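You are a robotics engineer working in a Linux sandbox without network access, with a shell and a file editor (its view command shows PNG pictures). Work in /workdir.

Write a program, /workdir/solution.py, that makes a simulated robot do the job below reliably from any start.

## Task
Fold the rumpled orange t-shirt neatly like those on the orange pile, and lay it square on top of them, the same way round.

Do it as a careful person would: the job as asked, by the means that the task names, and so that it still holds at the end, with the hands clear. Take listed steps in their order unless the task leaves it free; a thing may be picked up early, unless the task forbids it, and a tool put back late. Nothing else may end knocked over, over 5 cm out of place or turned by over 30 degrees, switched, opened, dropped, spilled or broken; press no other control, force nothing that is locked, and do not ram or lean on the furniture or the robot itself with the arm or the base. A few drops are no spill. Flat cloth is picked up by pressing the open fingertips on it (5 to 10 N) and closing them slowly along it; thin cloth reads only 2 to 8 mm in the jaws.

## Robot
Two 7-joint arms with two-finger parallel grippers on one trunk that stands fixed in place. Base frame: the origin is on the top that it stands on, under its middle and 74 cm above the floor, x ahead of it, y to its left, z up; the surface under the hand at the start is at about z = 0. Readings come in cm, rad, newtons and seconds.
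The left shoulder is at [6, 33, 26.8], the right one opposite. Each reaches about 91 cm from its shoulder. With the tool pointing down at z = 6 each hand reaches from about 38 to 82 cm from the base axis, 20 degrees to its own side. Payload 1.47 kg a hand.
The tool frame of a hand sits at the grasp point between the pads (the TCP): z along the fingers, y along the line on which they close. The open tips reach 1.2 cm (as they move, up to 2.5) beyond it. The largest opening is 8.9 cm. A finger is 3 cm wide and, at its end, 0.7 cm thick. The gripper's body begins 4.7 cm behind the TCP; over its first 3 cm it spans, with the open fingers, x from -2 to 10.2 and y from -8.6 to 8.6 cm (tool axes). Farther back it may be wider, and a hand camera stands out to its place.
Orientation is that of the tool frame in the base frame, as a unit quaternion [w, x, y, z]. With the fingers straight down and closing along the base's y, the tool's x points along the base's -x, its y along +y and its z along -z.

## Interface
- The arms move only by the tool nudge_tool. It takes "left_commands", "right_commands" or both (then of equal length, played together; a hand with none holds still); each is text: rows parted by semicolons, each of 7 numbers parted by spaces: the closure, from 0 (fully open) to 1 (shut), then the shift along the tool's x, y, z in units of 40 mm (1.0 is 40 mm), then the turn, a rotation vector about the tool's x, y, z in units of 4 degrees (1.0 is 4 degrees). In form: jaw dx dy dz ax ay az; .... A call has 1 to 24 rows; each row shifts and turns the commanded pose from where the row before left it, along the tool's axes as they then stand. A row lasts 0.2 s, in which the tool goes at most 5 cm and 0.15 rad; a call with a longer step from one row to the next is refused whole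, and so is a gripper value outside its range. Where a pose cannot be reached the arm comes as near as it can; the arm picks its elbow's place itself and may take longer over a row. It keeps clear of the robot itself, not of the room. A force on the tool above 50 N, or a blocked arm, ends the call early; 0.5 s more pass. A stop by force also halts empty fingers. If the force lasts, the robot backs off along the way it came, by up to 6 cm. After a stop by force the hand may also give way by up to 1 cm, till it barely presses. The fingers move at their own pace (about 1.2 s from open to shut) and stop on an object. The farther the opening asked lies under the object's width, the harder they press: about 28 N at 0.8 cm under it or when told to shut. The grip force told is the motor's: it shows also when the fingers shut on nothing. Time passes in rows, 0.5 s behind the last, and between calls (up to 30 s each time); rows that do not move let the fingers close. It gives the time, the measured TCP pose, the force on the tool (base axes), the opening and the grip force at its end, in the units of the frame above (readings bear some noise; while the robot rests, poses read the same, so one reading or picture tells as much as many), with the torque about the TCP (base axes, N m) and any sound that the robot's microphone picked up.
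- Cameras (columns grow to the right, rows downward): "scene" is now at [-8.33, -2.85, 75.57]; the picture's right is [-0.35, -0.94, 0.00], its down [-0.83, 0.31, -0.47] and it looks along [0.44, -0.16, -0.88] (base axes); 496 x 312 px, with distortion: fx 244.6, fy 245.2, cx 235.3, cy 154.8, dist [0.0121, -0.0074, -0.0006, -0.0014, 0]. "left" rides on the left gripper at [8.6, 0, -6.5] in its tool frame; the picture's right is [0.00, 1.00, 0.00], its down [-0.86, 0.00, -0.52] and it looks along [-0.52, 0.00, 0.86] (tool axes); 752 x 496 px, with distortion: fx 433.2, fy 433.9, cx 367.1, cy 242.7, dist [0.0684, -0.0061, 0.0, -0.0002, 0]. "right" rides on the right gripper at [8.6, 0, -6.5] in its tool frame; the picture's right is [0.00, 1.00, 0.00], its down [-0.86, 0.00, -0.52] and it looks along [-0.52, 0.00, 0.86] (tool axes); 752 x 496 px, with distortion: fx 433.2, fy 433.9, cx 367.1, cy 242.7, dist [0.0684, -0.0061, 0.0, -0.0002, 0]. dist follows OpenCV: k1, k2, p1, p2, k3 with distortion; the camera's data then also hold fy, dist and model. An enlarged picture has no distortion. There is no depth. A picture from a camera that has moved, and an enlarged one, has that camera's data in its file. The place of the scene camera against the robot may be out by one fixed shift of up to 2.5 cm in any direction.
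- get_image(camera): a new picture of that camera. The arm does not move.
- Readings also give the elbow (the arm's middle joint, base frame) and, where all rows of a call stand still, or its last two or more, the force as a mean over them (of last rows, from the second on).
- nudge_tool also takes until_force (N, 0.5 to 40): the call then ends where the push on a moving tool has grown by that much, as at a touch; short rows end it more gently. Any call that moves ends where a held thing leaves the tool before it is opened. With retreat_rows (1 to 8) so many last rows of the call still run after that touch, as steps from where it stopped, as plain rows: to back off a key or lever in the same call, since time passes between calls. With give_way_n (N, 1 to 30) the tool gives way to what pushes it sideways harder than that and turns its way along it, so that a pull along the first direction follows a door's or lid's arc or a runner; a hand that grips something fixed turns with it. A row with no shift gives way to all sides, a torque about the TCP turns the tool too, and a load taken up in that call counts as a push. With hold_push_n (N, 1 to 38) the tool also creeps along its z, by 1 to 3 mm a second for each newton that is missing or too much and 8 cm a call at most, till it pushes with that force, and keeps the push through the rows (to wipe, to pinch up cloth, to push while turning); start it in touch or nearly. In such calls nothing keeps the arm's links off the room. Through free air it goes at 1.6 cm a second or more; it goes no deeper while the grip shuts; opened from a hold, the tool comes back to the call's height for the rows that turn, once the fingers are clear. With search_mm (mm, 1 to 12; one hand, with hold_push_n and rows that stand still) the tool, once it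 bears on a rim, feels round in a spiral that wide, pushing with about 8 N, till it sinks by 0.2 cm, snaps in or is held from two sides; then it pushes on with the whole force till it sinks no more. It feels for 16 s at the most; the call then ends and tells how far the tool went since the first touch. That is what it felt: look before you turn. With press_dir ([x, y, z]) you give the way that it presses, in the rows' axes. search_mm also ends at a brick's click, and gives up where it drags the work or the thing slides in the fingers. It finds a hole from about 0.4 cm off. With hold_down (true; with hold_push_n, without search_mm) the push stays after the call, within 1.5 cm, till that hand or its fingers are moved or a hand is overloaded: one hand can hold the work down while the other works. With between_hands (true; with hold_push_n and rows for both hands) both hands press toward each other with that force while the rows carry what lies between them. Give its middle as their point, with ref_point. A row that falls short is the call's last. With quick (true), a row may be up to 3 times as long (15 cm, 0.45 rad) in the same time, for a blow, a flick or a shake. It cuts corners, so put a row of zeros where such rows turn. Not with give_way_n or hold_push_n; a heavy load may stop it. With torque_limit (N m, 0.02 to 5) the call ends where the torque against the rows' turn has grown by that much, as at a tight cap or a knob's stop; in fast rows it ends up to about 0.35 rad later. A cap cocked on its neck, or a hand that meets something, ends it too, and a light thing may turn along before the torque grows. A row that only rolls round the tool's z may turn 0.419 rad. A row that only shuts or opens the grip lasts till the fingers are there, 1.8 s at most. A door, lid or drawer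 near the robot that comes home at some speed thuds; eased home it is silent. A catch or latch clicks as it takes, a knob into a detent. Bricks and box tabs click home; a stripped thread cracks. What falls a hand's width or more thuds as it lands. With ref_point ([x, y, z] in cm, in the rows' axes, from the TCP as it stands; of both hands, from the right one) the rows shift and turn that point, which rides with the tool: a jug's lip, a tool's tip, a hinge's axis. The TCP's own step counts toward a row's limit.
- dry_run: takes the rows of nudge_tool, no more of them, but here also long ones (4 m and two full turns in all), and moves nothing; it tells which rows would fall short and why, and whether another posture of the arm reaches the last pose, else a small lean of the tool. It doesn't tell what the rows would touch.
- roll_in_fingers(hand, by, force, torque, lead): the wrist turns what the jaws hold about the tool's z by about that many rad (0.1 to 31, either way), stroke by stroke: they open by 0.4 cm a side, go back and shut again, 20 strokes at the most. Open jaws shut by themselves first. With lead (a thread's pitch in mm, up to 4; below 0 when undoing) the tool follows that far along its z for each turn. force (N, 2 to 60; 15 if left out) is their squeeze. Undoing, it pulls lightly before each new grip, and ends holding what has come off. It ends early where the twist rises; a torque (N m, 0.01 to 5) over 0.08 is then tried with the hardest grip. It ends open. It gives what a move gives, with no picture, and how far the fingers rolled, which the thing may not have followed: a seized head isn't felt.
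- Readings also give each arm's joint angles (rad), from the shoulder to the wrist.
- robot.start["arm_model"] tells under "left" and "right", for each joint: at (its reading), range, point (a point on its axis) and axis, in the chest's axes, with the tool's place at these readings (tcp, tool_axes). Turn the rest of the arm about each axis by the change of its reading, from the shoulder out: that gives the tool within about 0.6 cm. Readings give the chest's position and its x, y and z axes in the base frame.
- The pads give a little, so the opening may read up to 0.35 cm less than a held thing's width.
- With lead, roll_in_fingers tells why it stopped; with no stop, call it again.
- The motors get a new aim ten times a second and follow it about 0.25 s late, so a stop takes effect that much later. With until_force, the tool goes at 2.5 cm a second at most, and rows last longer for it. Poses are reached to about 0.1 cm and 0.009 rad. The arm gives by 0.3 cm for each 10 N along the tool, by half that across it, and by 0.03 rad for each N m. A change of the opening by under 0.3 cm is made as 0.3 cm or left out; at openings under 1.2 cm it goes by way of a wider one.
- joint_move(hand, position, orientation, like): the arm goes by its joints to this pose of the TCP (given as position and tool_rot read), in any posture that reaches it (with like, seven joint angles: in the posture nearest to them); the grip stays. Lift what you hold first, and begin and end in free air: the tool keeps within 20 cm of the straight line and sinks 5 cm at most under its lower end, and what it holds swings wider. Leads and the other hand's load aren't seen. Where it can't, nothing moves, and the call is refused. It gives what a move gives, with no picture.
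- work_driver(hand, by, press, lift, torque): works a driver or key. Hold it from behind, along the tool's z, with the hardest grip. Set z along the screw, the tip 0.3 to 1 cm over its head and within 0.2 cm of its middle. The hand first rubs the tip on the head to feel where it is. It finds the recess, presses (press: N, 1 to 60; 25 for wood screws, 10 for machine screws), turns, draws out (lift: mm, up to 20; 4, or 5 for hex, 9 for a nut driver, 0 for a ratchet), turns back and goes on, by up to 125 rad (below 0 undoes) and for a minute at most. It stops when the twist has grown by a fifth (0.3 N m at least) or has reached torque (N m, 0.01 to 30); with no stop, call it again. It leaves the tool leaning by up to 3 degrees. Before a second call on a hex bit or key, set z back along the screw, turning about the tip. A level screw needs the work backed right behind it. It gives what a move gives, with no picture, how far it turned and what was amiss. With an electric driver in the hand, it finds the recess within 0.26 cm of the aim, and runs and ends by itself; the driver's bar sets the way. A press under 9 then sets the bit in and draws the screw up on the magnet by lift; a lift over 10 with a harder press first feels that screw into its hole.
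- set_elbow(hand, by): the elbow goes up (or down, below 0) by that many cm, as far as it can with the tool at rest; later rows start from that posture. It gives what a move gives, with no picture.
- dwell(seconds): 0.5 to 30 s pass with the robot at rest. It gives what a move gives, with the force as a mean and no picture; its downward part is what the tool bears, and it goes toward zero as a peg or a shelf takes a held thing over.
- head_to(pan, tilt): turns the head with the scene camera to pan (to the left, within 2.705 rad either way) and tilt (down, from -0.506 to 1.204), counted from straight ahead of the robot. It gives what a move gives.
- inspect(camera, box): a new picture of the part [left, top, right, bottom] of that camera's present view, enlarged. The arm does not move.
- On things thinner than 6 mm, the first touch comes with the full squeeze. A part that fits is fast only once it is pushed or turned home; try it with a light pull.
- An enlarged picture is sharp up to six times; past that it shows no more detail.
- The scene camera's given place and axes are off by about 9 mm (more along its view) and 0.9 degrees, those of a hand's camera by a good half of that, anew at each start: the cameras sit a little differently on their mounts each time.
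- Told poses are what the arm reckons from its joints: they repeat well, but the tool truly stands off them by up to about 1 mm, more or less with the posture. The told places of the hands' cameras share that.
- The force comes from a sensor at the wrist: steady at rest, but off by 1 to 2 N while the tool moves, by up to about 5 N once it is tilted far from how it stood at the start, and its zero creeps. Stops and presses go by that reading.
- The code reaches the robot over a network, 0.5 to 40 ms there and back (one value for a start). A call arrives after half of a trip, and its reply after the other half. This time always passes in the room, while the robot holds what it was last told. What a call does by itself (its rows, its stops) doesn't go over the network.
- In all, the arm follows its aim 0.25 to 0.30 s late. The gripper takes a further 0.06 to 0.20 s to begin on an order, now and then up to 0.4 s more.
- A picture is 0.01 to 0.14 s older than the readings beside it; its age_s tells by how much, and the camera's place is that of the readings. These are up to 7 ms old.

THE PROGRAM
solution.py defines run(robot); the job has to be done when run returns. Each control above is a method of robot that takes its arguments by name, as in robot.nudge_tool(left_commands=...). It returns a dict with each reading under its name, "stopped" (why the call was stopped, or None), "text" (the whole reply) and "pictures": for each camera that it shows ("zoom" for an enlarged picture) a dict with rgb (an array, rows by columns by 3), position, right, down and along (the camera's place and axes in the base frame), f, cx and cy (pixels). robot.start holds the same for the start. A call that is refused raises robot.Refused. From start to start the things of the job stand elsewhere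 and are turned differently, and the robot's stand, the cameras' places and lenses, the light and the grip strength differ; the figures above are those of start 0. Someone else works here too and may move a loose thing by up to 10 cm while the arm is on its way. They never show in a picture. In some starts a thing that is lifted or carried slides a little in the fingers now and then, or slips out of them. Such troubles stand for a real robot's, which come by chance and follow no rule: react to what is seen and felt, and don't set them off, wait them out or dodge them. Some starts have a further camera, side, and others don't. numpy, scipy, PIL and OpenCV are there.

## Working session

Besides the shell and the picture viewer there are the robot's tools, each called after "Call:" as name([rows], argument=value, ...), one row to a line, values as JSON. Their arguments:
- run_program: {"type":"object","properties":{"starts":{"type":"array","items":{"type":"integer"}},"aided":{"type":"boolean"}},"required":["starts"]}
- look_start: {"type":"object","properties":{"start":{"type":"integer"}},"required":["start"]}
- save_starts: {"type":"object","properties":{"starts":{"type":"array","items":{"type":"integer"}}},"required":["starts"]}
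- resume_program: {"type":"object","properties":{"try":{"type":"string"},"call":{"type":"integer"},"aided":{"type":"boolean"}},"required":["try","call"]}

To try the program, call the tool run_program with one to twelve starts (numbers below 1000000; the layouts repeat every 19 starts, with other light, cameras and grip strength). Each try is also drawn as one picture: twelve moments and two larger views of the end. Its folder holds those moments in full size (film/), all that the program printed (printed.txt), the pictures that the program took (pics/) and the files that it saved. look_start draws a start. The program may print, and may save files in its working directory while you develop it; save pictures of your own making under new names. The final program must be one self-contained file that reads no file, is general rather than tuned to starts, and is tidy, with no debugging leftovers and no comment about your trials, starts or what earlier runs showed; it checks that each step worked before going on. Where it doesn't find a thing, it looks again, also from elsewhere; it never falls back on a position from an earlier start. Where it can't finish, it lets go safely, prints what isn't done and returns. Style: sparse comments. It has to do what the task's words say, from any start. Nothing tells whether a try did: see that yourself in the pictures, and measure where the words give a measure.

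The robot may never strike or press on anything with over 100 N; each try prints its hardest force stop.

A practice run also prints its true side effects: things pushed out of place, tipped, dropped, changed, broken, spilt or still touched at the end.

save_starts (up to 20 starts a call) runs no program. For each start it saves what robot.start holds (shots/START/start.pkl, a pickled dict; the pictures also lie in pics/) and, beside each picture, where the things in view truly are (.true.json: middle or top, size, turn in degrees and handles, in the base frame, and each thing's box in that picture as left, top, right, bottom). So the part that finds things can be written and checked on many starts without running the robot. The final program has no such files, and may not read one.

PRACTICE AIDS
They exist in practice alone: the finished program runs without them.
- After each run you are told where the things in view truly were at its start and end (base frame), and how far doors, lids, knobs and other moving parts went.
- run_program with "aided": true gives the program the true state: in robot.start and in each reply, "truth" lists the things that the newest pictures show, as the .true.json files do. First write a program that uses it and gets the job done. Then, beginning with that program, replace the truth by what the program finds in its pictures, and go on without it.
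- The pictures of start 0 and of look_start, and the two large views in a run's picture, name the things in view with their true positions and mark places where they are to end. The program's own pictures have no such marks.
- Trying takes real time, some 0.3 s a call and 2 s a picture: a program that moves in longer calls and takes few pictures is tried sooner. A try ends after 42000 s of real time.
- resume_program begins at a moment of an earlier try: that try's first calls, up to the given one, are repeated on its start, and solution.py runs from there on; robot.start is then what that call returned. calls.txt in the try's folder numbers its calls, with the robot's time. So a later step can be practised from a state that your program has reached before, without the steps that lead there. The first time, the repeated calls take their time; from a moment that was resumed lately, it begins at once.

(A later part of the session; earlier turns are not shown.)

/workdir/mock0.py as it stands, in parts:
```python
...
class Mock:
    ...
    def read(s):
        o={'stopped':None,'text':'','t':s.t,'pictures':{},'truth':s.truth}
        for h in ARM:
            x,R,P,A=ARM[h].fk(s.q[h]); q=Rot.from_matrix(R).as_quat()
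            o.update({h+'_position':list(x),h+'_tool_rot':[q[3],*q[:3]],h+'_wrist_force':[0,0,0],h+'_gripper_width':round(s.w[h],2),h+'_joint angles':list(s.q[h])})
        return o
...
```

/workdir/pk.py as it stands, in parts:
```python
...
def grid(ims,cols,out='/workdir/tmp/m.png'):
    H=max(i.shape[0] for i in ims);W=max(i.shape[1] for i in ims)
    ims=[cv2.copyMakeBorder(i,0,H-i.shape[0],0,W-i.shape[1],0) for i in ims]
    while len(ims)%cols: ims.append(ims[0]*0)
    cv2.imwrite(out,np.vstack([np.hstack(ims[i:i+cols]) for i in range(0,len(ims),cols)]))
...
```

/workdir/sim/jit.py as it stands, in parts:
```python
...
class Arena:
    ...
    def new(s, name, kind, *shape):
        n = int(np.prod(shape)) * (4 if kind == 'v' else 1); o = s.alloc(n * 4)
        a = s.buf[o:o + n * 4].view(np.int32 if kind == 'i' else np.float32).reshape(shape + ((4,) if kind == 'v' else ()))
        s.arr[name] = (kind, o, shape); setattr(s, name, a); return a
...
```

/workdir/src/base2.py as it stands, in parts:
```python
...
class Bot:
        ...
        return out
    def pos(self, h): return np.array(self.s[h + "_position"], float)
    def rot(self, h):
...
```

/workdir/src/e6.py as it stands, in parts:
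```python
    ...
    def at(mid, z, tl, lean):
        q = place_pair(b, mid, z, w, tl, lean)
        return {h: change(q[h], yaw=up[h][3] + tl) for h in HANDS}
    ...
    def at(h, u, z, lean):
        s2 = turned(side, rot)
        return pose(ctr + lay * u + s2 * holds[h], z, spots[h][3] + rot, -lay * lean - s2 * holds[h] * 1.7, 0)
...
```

```bash
cd /workdir; cat > sim/cloth.py <<'E'
import numpy as np, cv2
from scipy.spatial import Delaunay
from jit import Arena

HALF = [(0, 0, 'o'), (15.9, 0, 's'), (15.9, 26.0, 's'), (19.6, 24.3, 'o'), (25.0, 32.5, 's'), (5.3, 41.2, 'o'), (3.4, 39.3, 'o'), (0, 38.6, 'o')]
def mesh(h=1.6):
    B, seam = [], []
    for (x0, y0, k), (x1, y1, _), kp in zip(HALF, HALF[1:], ['o'] + [p[2] for p in HALF]):
        n = max(1, round(np.hypot(x1 - x0, y1 - y0) / h))
        for i in range(n): B.append((x0 + (x1 - x0) * i / n, y0 + (y1 - y0) * i / n)); seam.append(k == 's' or (i == 0 and kp == 's'))
    B.append(HALF[-1][:2]); seam.append(False)
    B = np.array(B + [(-x, y) for x, y in B[-2:0:-1]]); seam = np.array(seam + seam[-2:0:-1])
    poly = B.astype(np.float32); dist = lambda p: cv2.pointPolygonTest(poly, (float(p[0]), float(p[1])), True)
    I = [(x + (j % 2) * h / 2, y) for j, y in enumerate(np.arange(h * .866, 42, h * .866)) for x in np.arange(-20, 20) * h]
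    P = np.vstack([B, [p for p in I if dist(p) > 0.55 * h]])
    for it in range(6):
        T = Delaunay(P).simplices; T = T[[dist(P[t].mean(0)) > 0.1 for t in T]]
        if it < 5:
            S, C = np.zeros_like(P), np.zeros(len(P))
            for a in range(3): np.add.at(S, T[:, a], P[T].mean(1)); np.add.at(C, T[:, a], 1)
            P[len(B):] = (S / C[:, None])[len(B):]
    seam = np.r_[seam, np.zeros(len(P) - len(B), bool)]
    twin = np.arange(len(P)); twin[~seam] = len(P) + np.arange((~seam).sum())
    uv = np.vstack([P, P[~seam]]); side = np.r_[np.where(seam, 0, 1), -np.ones((~seam).sum())]
    return uv, side, np.vstack([T, twin[T][:, ::-1]]), len(T)

UV, SIDE, TRI, NFRONT = mesh()
_e = {}
for t in TRI:
    for k in range(3): _e.setdefault(tuple(sorted((t[k], t[(k + 1) % 3]))), []).append(t[(k + 2) % 3])
EDGE = np.array(list(_e)); _r = np.random.default_rng(0); EDGE = EDGE[_r.permutation(len(EDGE))]
HINGE = np.array([(*w, *e) for e, w in _e.items() if len(w) == 2]); HINGE = HINGE[_r.permutation(len(HINGE))]
N, NT, NE, NH = len(UV), len(TRI), len(EDGE), len(HINGE)
KEY = [int(np.argmin(np.linalg.norm(UV - p, axis=1))) for p in ((-15.9, 0), (15.9, 0), (-25, 32.5), (25, 32.5), (0, 38.6))]

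A = Arena(); MC = 90000
for n in ('X', 'XP', 'V', 'F', 'R', 'PL'): A.new(n, 'v', N)
A.new('PH', 'i', N); A.new('PK', 'f', N); A.new('FR', 'v', 2, 4); A.new('DF', 'v', 2, 4); A.new('PF', 'v', 2)
A.new('E', 'i', NE, 2)[:] = EDGE; A.new('L0', 'f', NE)[:] = np.linalg.norm(UV[EDGE[:, 0]] - UV[EDGE[:, 1]], axis=1)
A.new('T', 'i', NT, 4)[:, :3] = TRI; A.new('H', 'i', NH, 4)[:] = HINGE
A.new('HK', 'f', NH)[:] = np.where(SIDE[HINGE[:, 0]] * SIDE[HINGE[:, 1]] < 0, 0.6, 1.0)
A.R[:, :2] = UV; A.R[:, 2] = SIDE * 2.0
A.new('RT', 'v', NT)[:] = A.R[TRI].mean(1); A.new('RE', 'v', NE)[:] = A.R[EDGE].mean(1)
A.new('CI', 'i', MC, 4); A.new('CW', 'v', MC); A.new('CN', 'v', MC); A.new('CH', 'f', MC); A.new('NC', 'i', 8)
A.new('MID', 'v', NE); A.new('EXT', 'v', NE); A.new('SM', 'v', NE); A.new('SX', 'v', NE); A.new('CELL', 'i', NE); A.new('ORD', 'i', NE); A.new('ST', 'i', 400000)
A.new('MK', 'i', 1 << 17, 2); A.new('MN', 'v', 1 << 17)
A.new('PAR', 'f', 16); A.new('BOX', 'v', 4); A.new('CYL', 'v', 4)
A.const.update(N=N, NT=NT, NE=NE, NH=NH, MC=MC, DT=0.001, TH=0.26, MARGIN=0.3, CS=2.3, G=(0, 0, -981., 0), EZ=(0, 0, 1., 0), EX=(1., 0, 0, 0), EY=(0, 1., 0, 0), EW=(0, 0, 0, 1.), XYZ=(1., 1., 1., 0), XY=(1., 1., 0, 0),
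               BEND=0, MUT=1, MUC=2, EDGEX=3, DAMP=4)
A.NC[1] = 5

@A.macro
def GRID():
    for c in range(nc + 2): ST[c] = 0
    for i in range(m):
        q = (MID[i] - lo) / CS
        c = int(q.x) + nx * int(q.y) + nxy * int(q.z)
        CELL[i] = c; ST[c + 2] += 1
    for c in range(nc): ST[c + 2] += ST[c + 1]
    for i in range(m):
        c = CELL[i] + 1; j = ST[c]; ST[c] = j + 1
        ORD[j] = i; SM[j] = MID[i]; SX[j] = EXT[i]

@A.macro
def RECALL():
    slot = ((key * 40503) ^ ((key * 9973) >> 13)) & 131071
    while MK[slot, 1] >= stamp - 1 and MK[slot, 0] != key: slot = (slot + 1) & 131071
    if MK[slot, 0] == key and MK[slot, 1] >= stamp - 1 and abs(dot(MN[slot], n)) > 0.5: n = n * sign(dot(MN[slot], n))
    else: n = n * sign(d)
    MK[slot, 0] = key; MK[slot, 1] = stamp; MN[slot] = n

@A.jit
def detect():
    stamp = NC[1] + 1; NC[1] = stamp; k = 0
    lo = X[0]; hi = X[0]
    for i in range(N): lo = min(lo, X[i]); hi = max(hi, X[i])
    lo = lo - XYZ * (CS * 1.01); q = (hi - lo) / CS
    nx = int(q.x) + 2; nxy = nx * (int(q.y) + 2); nc = nxy * (int(q.z) + 2)
    if nc > 390000 or nc < 0: return
    for i in range(NT):
        a = X[T[i, 0]]; b = X[T[i, 1]]; p = X[T[i, 2]]
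        u = min(min(a, b), p); v = max(max(a, b), p); MID[i] = (u + v) * 0.5; EXT[i] = (v - u) * 0.5 + (TH + MARGIN)
    m = NT
    GRID()
    for i in range(N):
        p = X[i]; q = (p - lo) / CS; c0 = int(q.x) + nx * int(q.y) + nxy * int(q.z)
        for dz in range(-1, 2):
            for dy in range(-1, 2):
                c = c0 + dz * nxy + dy * nx
                for j in range(ST[c - 1], ST[c + 2]):
                    if anygt(abs(SM[j] - p), SX[j]): continue
                    t = ORD[j]
                    if sq(RT[t] - R[i]) < 3.6: continue
                    ia = T[t, 0]; ib = T[t, 1]; ic = T[t, 2]
                    if ia == i or ib == i or ic == i: continue
                    a = X[ia]; u = X[ib] - a; v = X[ic] - a; w = p - a
                    n = cross(u, v); nn = 1.0 / (sq(n) + 1e-6)
                    s = dot(cross(w, v), n) * nn; r = dot(cross(u, w), n) * nn
                    low = min(min(s, r), 1.0 - s - r)
                    if low < -0.3: continue
                    n = n * sqrt(nn); d = dot(w, n)
                    if abs(d) > TH + MARGIN: continue
                    key = i * 8192 + t
                    RECALL()
                    if low < -0.1 or k >= MC: continue
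                    CI[k, 0] = i; CI[k, 1] = ia; CI[k, 2] = ib; CI[k, 3] = ic
                    CW[k] = EX - EY * (1.0 - s - r) - EZ * s - EW * r; CN[k] = n
                    CH[k] = min(TH, 0.3 * sqrt(sq(R[i] - R[ia] * (1.0 - s - r) - R[ib] * s - R[ic] * r))); k += 1
    NC[2] = k
    for i in range(NE):
        a = X[E[i, 0]]; b = X[E[i, 1]]; MID[i] = (a + b) * 0.5; EXT[i] = abs(a - b) * 0.5 + (TH + MARGIN) * 0.4
    m = NE
    GRID()
    for f in range(NE):
        i = ORD[f]; c0 = CELL[i]; p = SM[f]; q = SX[f]; ia = E[i, 0]; ib = E[i, 1]; a = X[ia]; u = X[ib] - a; uu = sq(u)
        for dz in range(5):
            c = c0 + nxy + (dz - 3) * nx
            if dz < 2: c = c0 + dz * nx
            j0 = ST[c - 1]
            if dz == 0: j0 = f + 1
            for j in range(j0, ST[c + 2]):
                if anygt(abs(SM[j] - p), SX[j] + q): continue
                t = ORD[j]
                if sq(RE[t] - RE[i]) < 3.6: continue
                ic = E[t, 0]; ie = E[t, 1]
                b = X[ic]; v = X[ie] - b; w = a - b; n = cross(u, v); nn = sq(n)
                if nn < 0.25: continue
                nn = 1.0 / nn
                s = dot(cross(v, w), n) * nn; r = dot(cross(u, w), n) * nn
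                low = max(abs(s - 0.5), abs(r - 0.5))
                if low > 0.68: continue
                n = n * sqrt(nn); d = dot(w, n)
                if abs(d) > TH + MARGIN: continue
                if ic == ia or ic == ib or ie == ia or ie == ib: continue
                key = (1 << 28) + i * 8192 + t
                if t < i: key = (1 << 28) + t * 8192 + i; n = -n; d = d
                if t < i: d = d
                else: d = d
                RECALL()
                if t < i: n = -n
                if low > 0.54 or k >= MC: continue
                CI[k, 0] = ia; CI[k, 1] = ib; CI[k, 2] = ic; CI[k, 3] = ie
                CW[k] = EX * (1.0 - s) + EY * s - EZ * (1.0 - r) - EW * r; CN[k] = n
                CH[k] = min(TH * 0.9, 0.3 * sqrt(sq(R[ia] * (1.0 - s) + R[ib] * s - R[ic] * (1.0 - r) - R[ie] * r))); k += 1
    NC[0] = k

@A.macro
def EDGEFIX():
    ia = E[e, 0]; ib = E[e, 1]; a = X[ia]; b = X[ib]; u = b - a
    r = L0[e] * rsqrt(sq(u) + 1e-6)
    u = u * (0.5 - 0.5 * (min(r, max(r * 0.93, 1.0)) * 0.97 + r * 0.03))
    X[ia] = a + u; X[ib] = b - u

@A.macro
def RUB():
    w = p - XP[i]; w = w - n * dot(w, n)
    p = p + n * d - w * min(1.0, PAR[MUT] * d * rsqrt(sq(w) + 1e-12))

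@A.jit
def steps():
    for i in range(N): F[i] = G
    for e in range(NH):
        ia = H[e, 0]; ib = H[e, 1]; ic = H[e, 2]; ie = H[e, 3]
        a = X[ia] - X[ic]; b = X[ib] - X[ic]; u = X[ie] - X[ic]
        n = cross(u, a); m = cross(b, u); rn = rsqrt(sq(n) + 0.3); rm = rsqrt(sq(m) + 0.3); uu = sq(u); ru = rsqrt(uu + 1e-4)
        s = sqrt(max(0.5 - 0.5 * dot(n, m) * rsqrt(sq(n) * sq(m) + 1e-6), 0.0)) * sign(dot(cross(n, m), u)) * (PAR[BEND] * 0.577) * HK[e] * uu * ru
        n = n * (rn * rn * s); m = m * (rm * rm * s); s = dot(a, u) * ru * ru; r = dot(b, u) * ru * ru
        w = n * s + m * r
        F[ia] += n; F[ib] += m; F[ie] -= w; F[ic] += w - n - m
    for sub in range(2):
        for i in range(N):
            p = X[i]; XP[i] = p; X[i] = p + (V[i] * PAR[DAMP] + F[i] * DT) * DT
        for j in range(2):
            for e in range(4): FR[j, e] += DF[j, e]
        for i in range(N):
            j = PH[i] - 1
            if j < 0: continue
            a = PL[i]; u = (FR[j, 3] + FR[j, 0] * a.x + FR[j, 1] * a.y + FR[j, 2] * a.z - X[i]) * PK[i]
            X[i] += u; PF[j] -= u
        for e in range(NE): EDGEFIX()
        for j in range(NE):
            e = NE - 1 - j
            EDGEFIX()
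        for k in range(NC[0]):
            ia = CI[k, 0]; ib = CI[k, 1]; ic = CI[k, 2]; ie = CI[k, 3]; m = CW[k]; n = CN[k]
            u = X[ia] * m.x + X[ib] * m.y + X[ic] * m.z + X[ie] * m.w
            d = CH[k] - dot(u, n)
            if d <= 0.0: continue
            w = u - XP[ia] * m.x - XP[ib] * m.y - XP[ic] * m.z - XP[ie] * m.w
            w = w - n * dot(w, n)
            u = (n * d - w * min(1.0, PAR[MUC] * d * rsqrt(sq(w) + 1e-12))) / sq(m)
            X[ia] += u * m.x; X[ib] += u * m.y; X[ic] += u * m.z; X[ie] += u * m.w
        for i in range(N):
            p = X[i]
            if p.z < 0.12:
                u = max((p - EX * (PAR[EDGEX] - 1.2) + EZ * 1.2), EY * 0.0) * (EX + EZ)
                r = sqrt(sq(u)); d = 1.32 - r
                if d > 0.0 and r > 0.01:
                    n = u / r
                    RUB()
            if p.z < 6.4:
                a = p - BOX[0]; u = EX * dot(a, BOX[1]) + EY * dot(a, BOX[2]) + EZ * a.z
                b = max(abs(u) - BOX[3], EY * 0.0); r = sqrt(sq(b)); d = 1.12 - r
                if d > 0.0 and r > 0.01:
                    b = b * sign(u) / r; n = BOX[1] * b.x + BOX[2] * b.y + EZ * b.z
                    RUB()
            if p.x < 13.0:
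                for j in range(3):
                    u = (p - CYL[j]) * XY; r = sqrt(sq(u)); d = CYL[j].z - r
                    if d > 0.0 and r > 0.01: p = p + u * (min(d, 0.1) / r)
            X[i] = p; u = (p - XP[i]) / DT
            V[i] = u * min(1.0, 150.0 * rsqrt(sq(u) + 1e-6))
    for e in range(NE):
        ia = E[e, 0]; ib = E[e, 1]; u = (V[ib] - V[ia]) * 0.02
        V[ia] += u; V[ib] -= u

def setup(edge=62.5, pile=(200, 0, 90), c=1.0, mut=0.6, muc=0.45, damp=2.5):
    A.PAR[:5] = [4 * 981 * c ** 3 / 2.2, mut, muc, edge, 1 - damp * 1e-3]
    a = np.radians(pile[2]); A.BOX[:, :3] = [[pile[0], pile[1], 0], [np.cos(a), np.sin(a), 0], [-np.sin(a), np.cos(a), 0], [8.45, 10.45, 5.2]]
    A.CYL[:3, :3] = [[6, 33, 5.5], [6, -33, 5.5], [0, 0, 5]]
def lay_flat(xy, deg, face=1):
    a = np.radians(deg); u = UV * [face, 1]
    A.X[:, :2] = u @ [[np.cos(a), np.sin(a)], [-np.sin(a), np.cos(a)]] + xy; A.X[:, 2] = 0.3 + SIDE * face * 0.15; A.V[:] = 0; A.PH[:] = 0; A.NC[1] += 3
def advance(frames=None):
    """4 ms; frames: (2,4,3) rows = tool axes and origin at the end of it"""
    A.DF[:, :, :3] = 0 if frames is None else (frames - A.FR[:, :, :3]) / 4
    detect(); steps(); steps()
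def crossings():
    """number of edge/triangle intersections (a measure of tunnelling)"""
    from scipy.spatial import cKDTree
    X = A.X[:, :3].astype(float); m = cKDTree(X[EDGE].mean(1)).sparse_distance_matrix(cKDTree(X[TRI].mean(1)), 1.7, output_type='ndarray')
    e, t = EDGE[m['i']], TRI[m['j']]; ok = (e[:, :, None] != t[:, None, :]).all((1, 2)); e, t = e[ok], t[ok]
    o, d, a = X[e[:, 0]], X[e[:, 1]] - X[e[:, 0]], X[t[:, 0]]; u, v = X[t[:, 1]] - a, X[t[:, 2]] - a
    p = np.cross(d, v); det = (u * p).sum(1) + 1e-12; s = ((o - a) * p).sum(1) / det; q = np.cross(o - a, u); r = (d * q).sum(1) / det; k = (v * q).sum(1) / det
    return int(((s > 0) & (r > 0) & (s + r < 1) & (k > 0) & (k < 1)).sum())

# ---- rasteriser
MV, MT, PW, PHH = 30000, 50000, 752, 496
A.new('RV', 'v', MV); A.new('RA', 'v', MV); A.new('RB', 'v', MV); A.new('RI', 'i', MT, 4); A.new('ZB', 'f', PW * PHH); A.new('OA', 'v', PW * PHH); A.new('OB', 'v', PW * PHH); A.const.update(PW=PW, PHH=PHH)
@A.jit
def raster():
    for i in range(PW * PHH): ZB[i] = 0.0
    for t in range(NC[3]):
        ia = RI[t, 0]; ib = RI[t, 1]; ic = RI[t, 2]; a = RV[ia]; b = RV[ib]; c = RV[ic]
        lo = min(min(a, b), c); hi = max(max(a, b), c)
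        if lo.z <= 0.0: continue
        lo = max(lo, EX * 0.0); hi = min(hi + 1.0, EX * PW + EY * PHH)
        u = b - a; v = c - a; det = u.x * v.y - u.y * v.x
        if abs(det) < 1e-6: continue
        det = 1.0 / det; gx = ((EY - EX) * v.y - (EZ - EX) * u.y) * det; gy = ((EZ - EX) * u.x - (EY - EX) * v.x) * det; zs = EX * a.z + EY * b.z + EZ * c.z
        for y in range(int(lo.y), int(hi.y)):
            row = EX + gy * (float(y) - a.y) - gx * a.x
            for x in range(int(lo.x), int(hi.x)):
                w = row + gx * float(x)
                if anygt(EX * 0.0 - 1e-4, w): continue
                z = dot(w, zs); i = y * PW + x
                if z <= ZB[i]: continue
                ZB[i] = z; w = w * zs / z
                OA[i] = RA[ia] * w.x + RA[ib] * w.y + RA[ic] * w.z; OB[i] = (RB[ia] * w.x + RB[ib] * w.y + RB[ic] * w.z) * XYZ + EW * float(RI[t, 3])
E
python - <<'E'
s=open('/workdir/sim/cloth.py').read()
s=s.replace('''                if t < i: key = (1 << 28) + t * 8192 + i; n = -n; d = d
                if t < i: d = d
                else: d = d
''','''                if t < i: key = (1 << 28) + t * 8192 + i; n = -n
''')
open('/workdir/sim/cloth.py','w').write(s)
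E
cat > sim/draw.py <<'E'
import numpy as np, cv2
import cloth as C
A = C.A
TEX = np.zeros((420, 520), np.float32)
cv2.circle(TEX, (260, 272), 30, 1, -1); cv2.putText(TEX, '5K', (240, 282), 0, 1.0, -1, 4)
for k in range(7):
    if k != 3: TEX[312:335, 205 + k * 16:218 + k * 16] = 1
GRAIN = cv2.GaussianBlur(np.random.default_rng(1).normal(size=TEX.shape).astype(np.float32), (0, 0), 2) * 0.25
GRAIN[16:19] -= 0.15
ORANGE = np.array([205, 105, 45], np.float32)
def quadgrid(o, u, v, n, m):
    P = np.array(o) + np.linspace(0, 1, n + 1)[:, None, None] * np.array(u) + np.linspace(0, 1, m + 1)[None, :, None] * np.array(v)
    i = (np.arange(n)[:, None] * (m + 1) + np.arange(m)).ravel()
    return P.reshape(-1, 3), np.vstack([np.stack([i, i + 1, i + m + 1], 1), np.stack([i + 1, i + m + 2, i + m + 1], 1)])
BOXT = np.array([[0,1,3],[0,3,2],[4,5,7],[4,7,6],[0,1,5],[0,5,4],[2,3,7],[2,7,6],[0,2,6],[0,6,4],[1,3,7],[1,7,5]])
SG = np.array([[x, y, z] for x in (-1, 1) for y in (-1, 1) for z in (-1, 1)], float)
def box(c, half, R=np.eye(3)): return np.array(c) + (SG * half) @ R.T, BOXT
from scipy.spatial import ConvexHull
_k = np.arange(40); _z = 1 - (2 * _k + 1) / 40; BALL = np.stack([np.sqrt(1 - _z**2) * np.cos(_k * 2.4), np.sqrt(1 - _z**2) * np.sin(_k * 2.4), _z], 1); BALLT = ConvexHull(BALL).simplices
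def ball(s): return s[:3] + BALL * s[3] * 1.04, BALLT
def render(cam, things, X=None, rng=None, light=1.0):
    """things: (points, triangles, rgb or ('print', uv))"""
    X = A.X[:, :3] if X is None else X
    n = np.cross(X[C.TRI[:, 1]] - X[C.TRI[:, 0]], X[C.TRI[:, 2]] - X[C.TRI[:, 0]]); vn = np.zeros_like(X)
    for k in range(3): np.add.at(vn, C.TRI[:, k], n)
    vn /= np.linalg.norm(vn, axis=1)[:, None] + 1e-9
    P, T, a, b = [X], [np.c_[C.TRI, np.where(np.arange(C.NT) < C.NFRONT, 1, 2)]], [np.c_[C.UV, 0.62 + 0.38 * np.abs(vn @ [0.3, 0.2, 0.93])]], [X]; k = len(X)
    for p, t, col in things:
        tex = isinstance(col[0], str); P.append(p); T.append(np.c_[t + k, np.full(len(t), int(tex))]); k += len(p)
        a.append(np.c_[col[1], np.ones(len(p))] if tex else np.tile(col, (len(p), 1))); b.append(p)
    P, T = np.vstack(P), np.vstack(T)
    q = (P - cam['position']) @ np.array([cam['right'], cam['down'], cam['along']]).T
    iz = np.where(q[:, 2] > 1.0, 1 / np.maximum(q[:, 2], 1.0), -1)
    A.RV[:k, :3] = np.stack([q[:, 0] * iz * cam['f'] + cam['cx'], q[:, 1] * iz * cam.get('fy', cam['f']) + cam['cy'], iz], 1)
    A.RA[:k, :3] = np.vstack(a); A.RB[:k, :3] = np.vstack(b); A.RI[:len(T)] = T; A.NC[3] = len(T); C.raster()
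    oa, ob, zb = A.OA.reshape(496, 752, 4), A.OB.reshape(496, 752, 4), A.ZB.reshape(496, 752)
    im = oa[..., :3].copy(); kind = np.where(zb > 0, ob[..., 3], 0); im[zb <= 0] = 120; m = kind > 0
    u, v = np.clip((oa[m, 0] * 10 + 260).astype(int), 0, 519), np.clip((oa[m, 1] * 10).astype(int), 0, 419)
    t = (TEX[v, u] * (kind[m] == 1))[:, None]
    im[m] = np.where(t > 0, 225, np.where(t < 0, [60, 50, 90], ORANGE * (1 + GRAIN[v, u])[:, None])) * oa[m, 2:3]
    depth = np.minimum(1 / np.maximum(zb, 1e-3), 200); ao = 1
    for s, g in ((2, 0.9), (7, 0.25)):
        near = np.clip(depth - cv2.GaussianBlur(np.maximum(depth, cv2.blur(depth, (3, 3)) - 2), (0, 0), s), 0, None)
        ao = ao * (1 - g * np.minimum(near, 0.45) * (near < 3))
    im = cv2.GaussianBlur(im * (ao * light)[..., None], (0, 0), 0.9)
    if rng is not None: im += rng.standard_normal((496, 752, 1), np.float32) * 2
    return np.clip(im, 0, 255).astype(np.uint8)
def camera(pos, target, up=(1, 0, 0), f=433):
    al = np.subtract(target, pos, dtype=float); al /= np.linalg.norm(al); r = np.cross(al, up); r /= np.linalg.norm(r)
    return dict(position=np.array(pos, float), along=al, right=r, down=np.cross(al, r), f=f, cx=376, cy=248)
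def table(E=62.5, left=50): return [(*quadgrid((E - 70, -120, 0), (70, 0, 0), (0, 120 + left, 0), 14, 30), (150, 153, 152)), (*quadgrid((-200, -250, -74), (500, 0, 0), (0, 500, 0), 16, 16), (135, 130, 120))]
E
cat > sim/t1.py <<'E'
import time, numpy as np, cv2, cloth as C, draw as D, sys
sys.path.insert(0,'..'); import pk
A=C.A; print(C.N,C.NT,C.NE,C.NH)
C.setup(); C.lay_flat([55,-8],90,1)
ims=[]
def shot(side=False):
    cam=D.camera((40,50,45),(42,-10,25),(0,0,1),520) if side else D.camera((36,-8,110),(36,-8,0),f=770)
    ims.append(D.render(cam,D.table())[:,100:650,::-1]); print('cross',C.crossings(),'contacts',A.NC[[0,2]],'vmax',np.abs(A.V).max().round(1),'top',A.X[:,2].max().round(1),A.X[C.KEY,:3].round(1).tolist(),'%.1f'%(time.time()-t0))
t0=time.time()
for i in range(250): C.advance()
shot()
fr=np.zeros((2,4,3)); fr[:,:3]=np.eye(3)
def grab(j,p,r=1.7):
    fr[j,3]=p; A.FR[:,:,:3]=fr; m=np.linalg.norm(A.X[:,:2]-p[:2],axis=1)<r; A.PH[m]=j+1; A.PL[m,:3]=A.X[m,:3]-p; A.PK[m]=0.8
def move(goals,T):
    a=fr[:,3].copy(); n=int(T/0.004)
    for i in range(n):
        for j,g in goals.items(): fr[j,3]=a[j]+(np.array(g)-a[j])*(i+1)/n
        A.PF[:]=0; C.advance(fr)
grab(0,A.X[C.KEY[4],:3].copy()); move({0:(42,-33,45)},2); move({},0.6); shot(True); move({0:(39,2,6)},1.6); move({0:(38,10,1)},0.4); A.PH[:]=0; move({},0.6); shot()
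C.lay_flat([55,-8],90,1); move({},0.3)
grab(0,A.X[C.KEY[3],:3].copy()); grab(1,A.X[C.KEY[0],:3].copy()); move({0:(42,14,46),1:(42,-38,46)},2); move({},0.6); print(A.PF[:,:3]/4*6e-5*1e4); shot(True)
move({0:(62,14,42),1:(62,-37,42)},0.7); move({0:(64,16,9),1:(64,-35,9)},1.1); move({0:(12,17,1),1:(24,-32,1)},1.7); A.PH[:]=0; move({},0.6); shot()
C.lay_flat([55,-8],90,1); move({},0.3)
grab(0,A.X[C.KEY[3],:3].copy()); grab(1,A.X[C.KEY[2],:3].copy()); move({0:(42,14,46),1:(42,-35,46)},2); move({},0.6)
move({0:(62,14,42),1:(62,-35,42)},0.7); move({0:(64,16,9),1:(64,-32,9)},1.1); move({0:(24,16,1),1:(24,-32,1)},1.5); A.PH[:]=0; move({},0.6); shot()
pk.grid(ims,3)
E
cd sim; python t1.py
```

```text
1244 2412 3658 3578
cross 0 contacts [20466  6824] vmax 0.0 top 0.4 [[55.0, -23.899999618530273, 0.10000000149011612], [55.0, 7.900000095367432, 0.10000000149011612], [22.5, -33.0, 0.10000000149011612], [22.5, 17.0, 0.10000000149011612], [16.399999618530273, -8.0, 0.4000000059604645]] 0.8
cross 4 contacts [2967  979] vmax 17.1 top 45.0 [[48.20000076293945, -33.79999923706055, 3.9000000953674316], [43.099998474121094, -25.899999618530273, 4.099999904632568], [35.400001525878906, -35.900001525878906, 20.700000762939453], [38.900001525878906, -28.899999618530273, 19.899999618530273], [42.099998474121094, -33.0, 45.0]] 3.1
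cross 13 contacts [7667 2881] vmax 39.3 top 5.5 [[43.400001525878906, -27.799999237060547, 0.10000000149011612], [43.400001525878906, -24.0, 0.10000000149011612], [30.5, -12.600000381469727, 1.899999976158142], [37.099998474121094, -11.199999809265137, 0.10000000149011612], [39.0, 9.300000190734863, 2.9000000953674316]] 5.8
[[-0.02159866 -0.4541236  -0.327469  ]
 [ 0.0184465   0.4311511  -0.34686676]]
cross 0 contacts [5124 2205] vmax 11.3 top 46.3 [[41.79999923706055, -37.79999923706055, 46.0], [44.5, -16.100000381469727, 23.700000762939453], [41.099998474121094, -24.200000762939453, 13.5], [42.0, 13.800000190734863, 46.0], [40.20000076293945, -1.600000023841858, 25.399999618530273]] 8.0
cross 0 contacts [8980 3707] vmax 26.5 top 2.7 [[23.0, -31.899999618530273, 1.0], [38.20000076293945, -6.099999904632568, 2.200000047683716], [50.20000076293945, -13.100000381469727, 0.10000000149011612], [11.5, 15.600000381469727, 1.2000000476837158], [34.29999923706055, 6.300000190734863, 0.10000000149011612]] 12.1
cross 36 contacts [6496 2484] vmax 36.6 top 4.9 [[57.099998474121094, -24.200000762939453, 0.10000000149011612], [57.599998474121094, 7.599999904632568, 0.10000000149011612], [25.0, -30.299999237060547, 0.10000000149011612], [24.399999618530273, 14.699999809265137, 0.10000000149011612], [32.0, -8.300000190734863, 0.20000000298023224]] 17.6
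```

View /workdir/tmp/m.png

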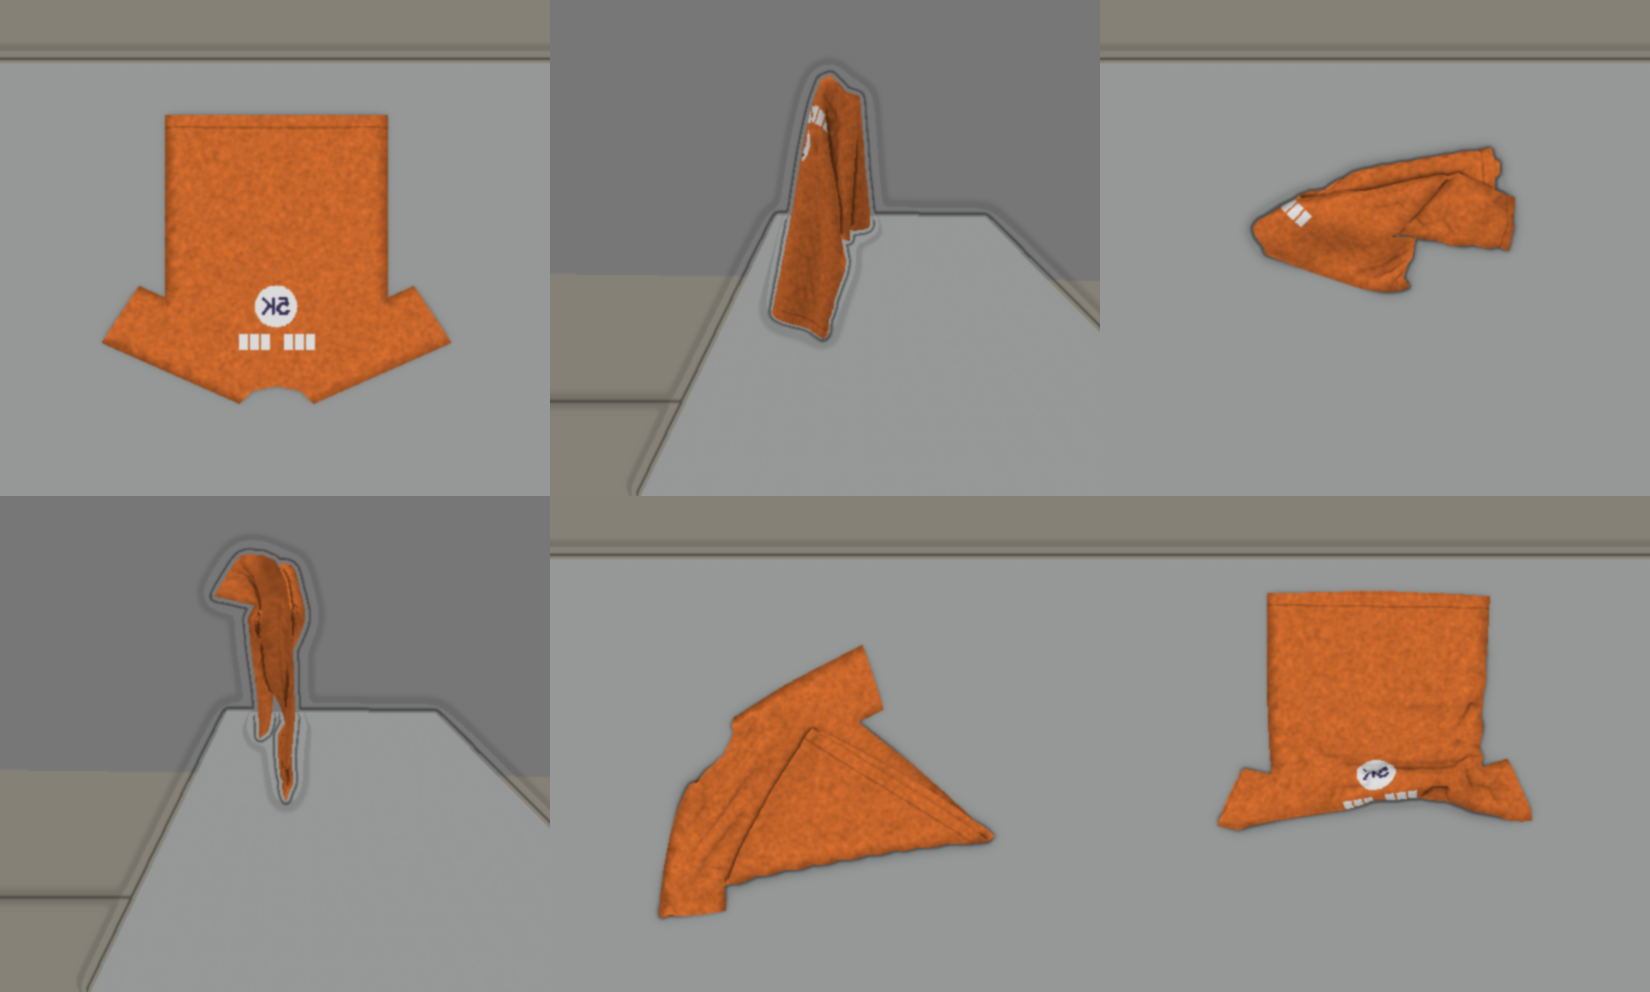

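```bash
cd /workdir; ls
```

```text
kin.py
mock0.py
mont.py
pics
pk.py
runs
shots
sim
solution.py
src
start0
tmp
```

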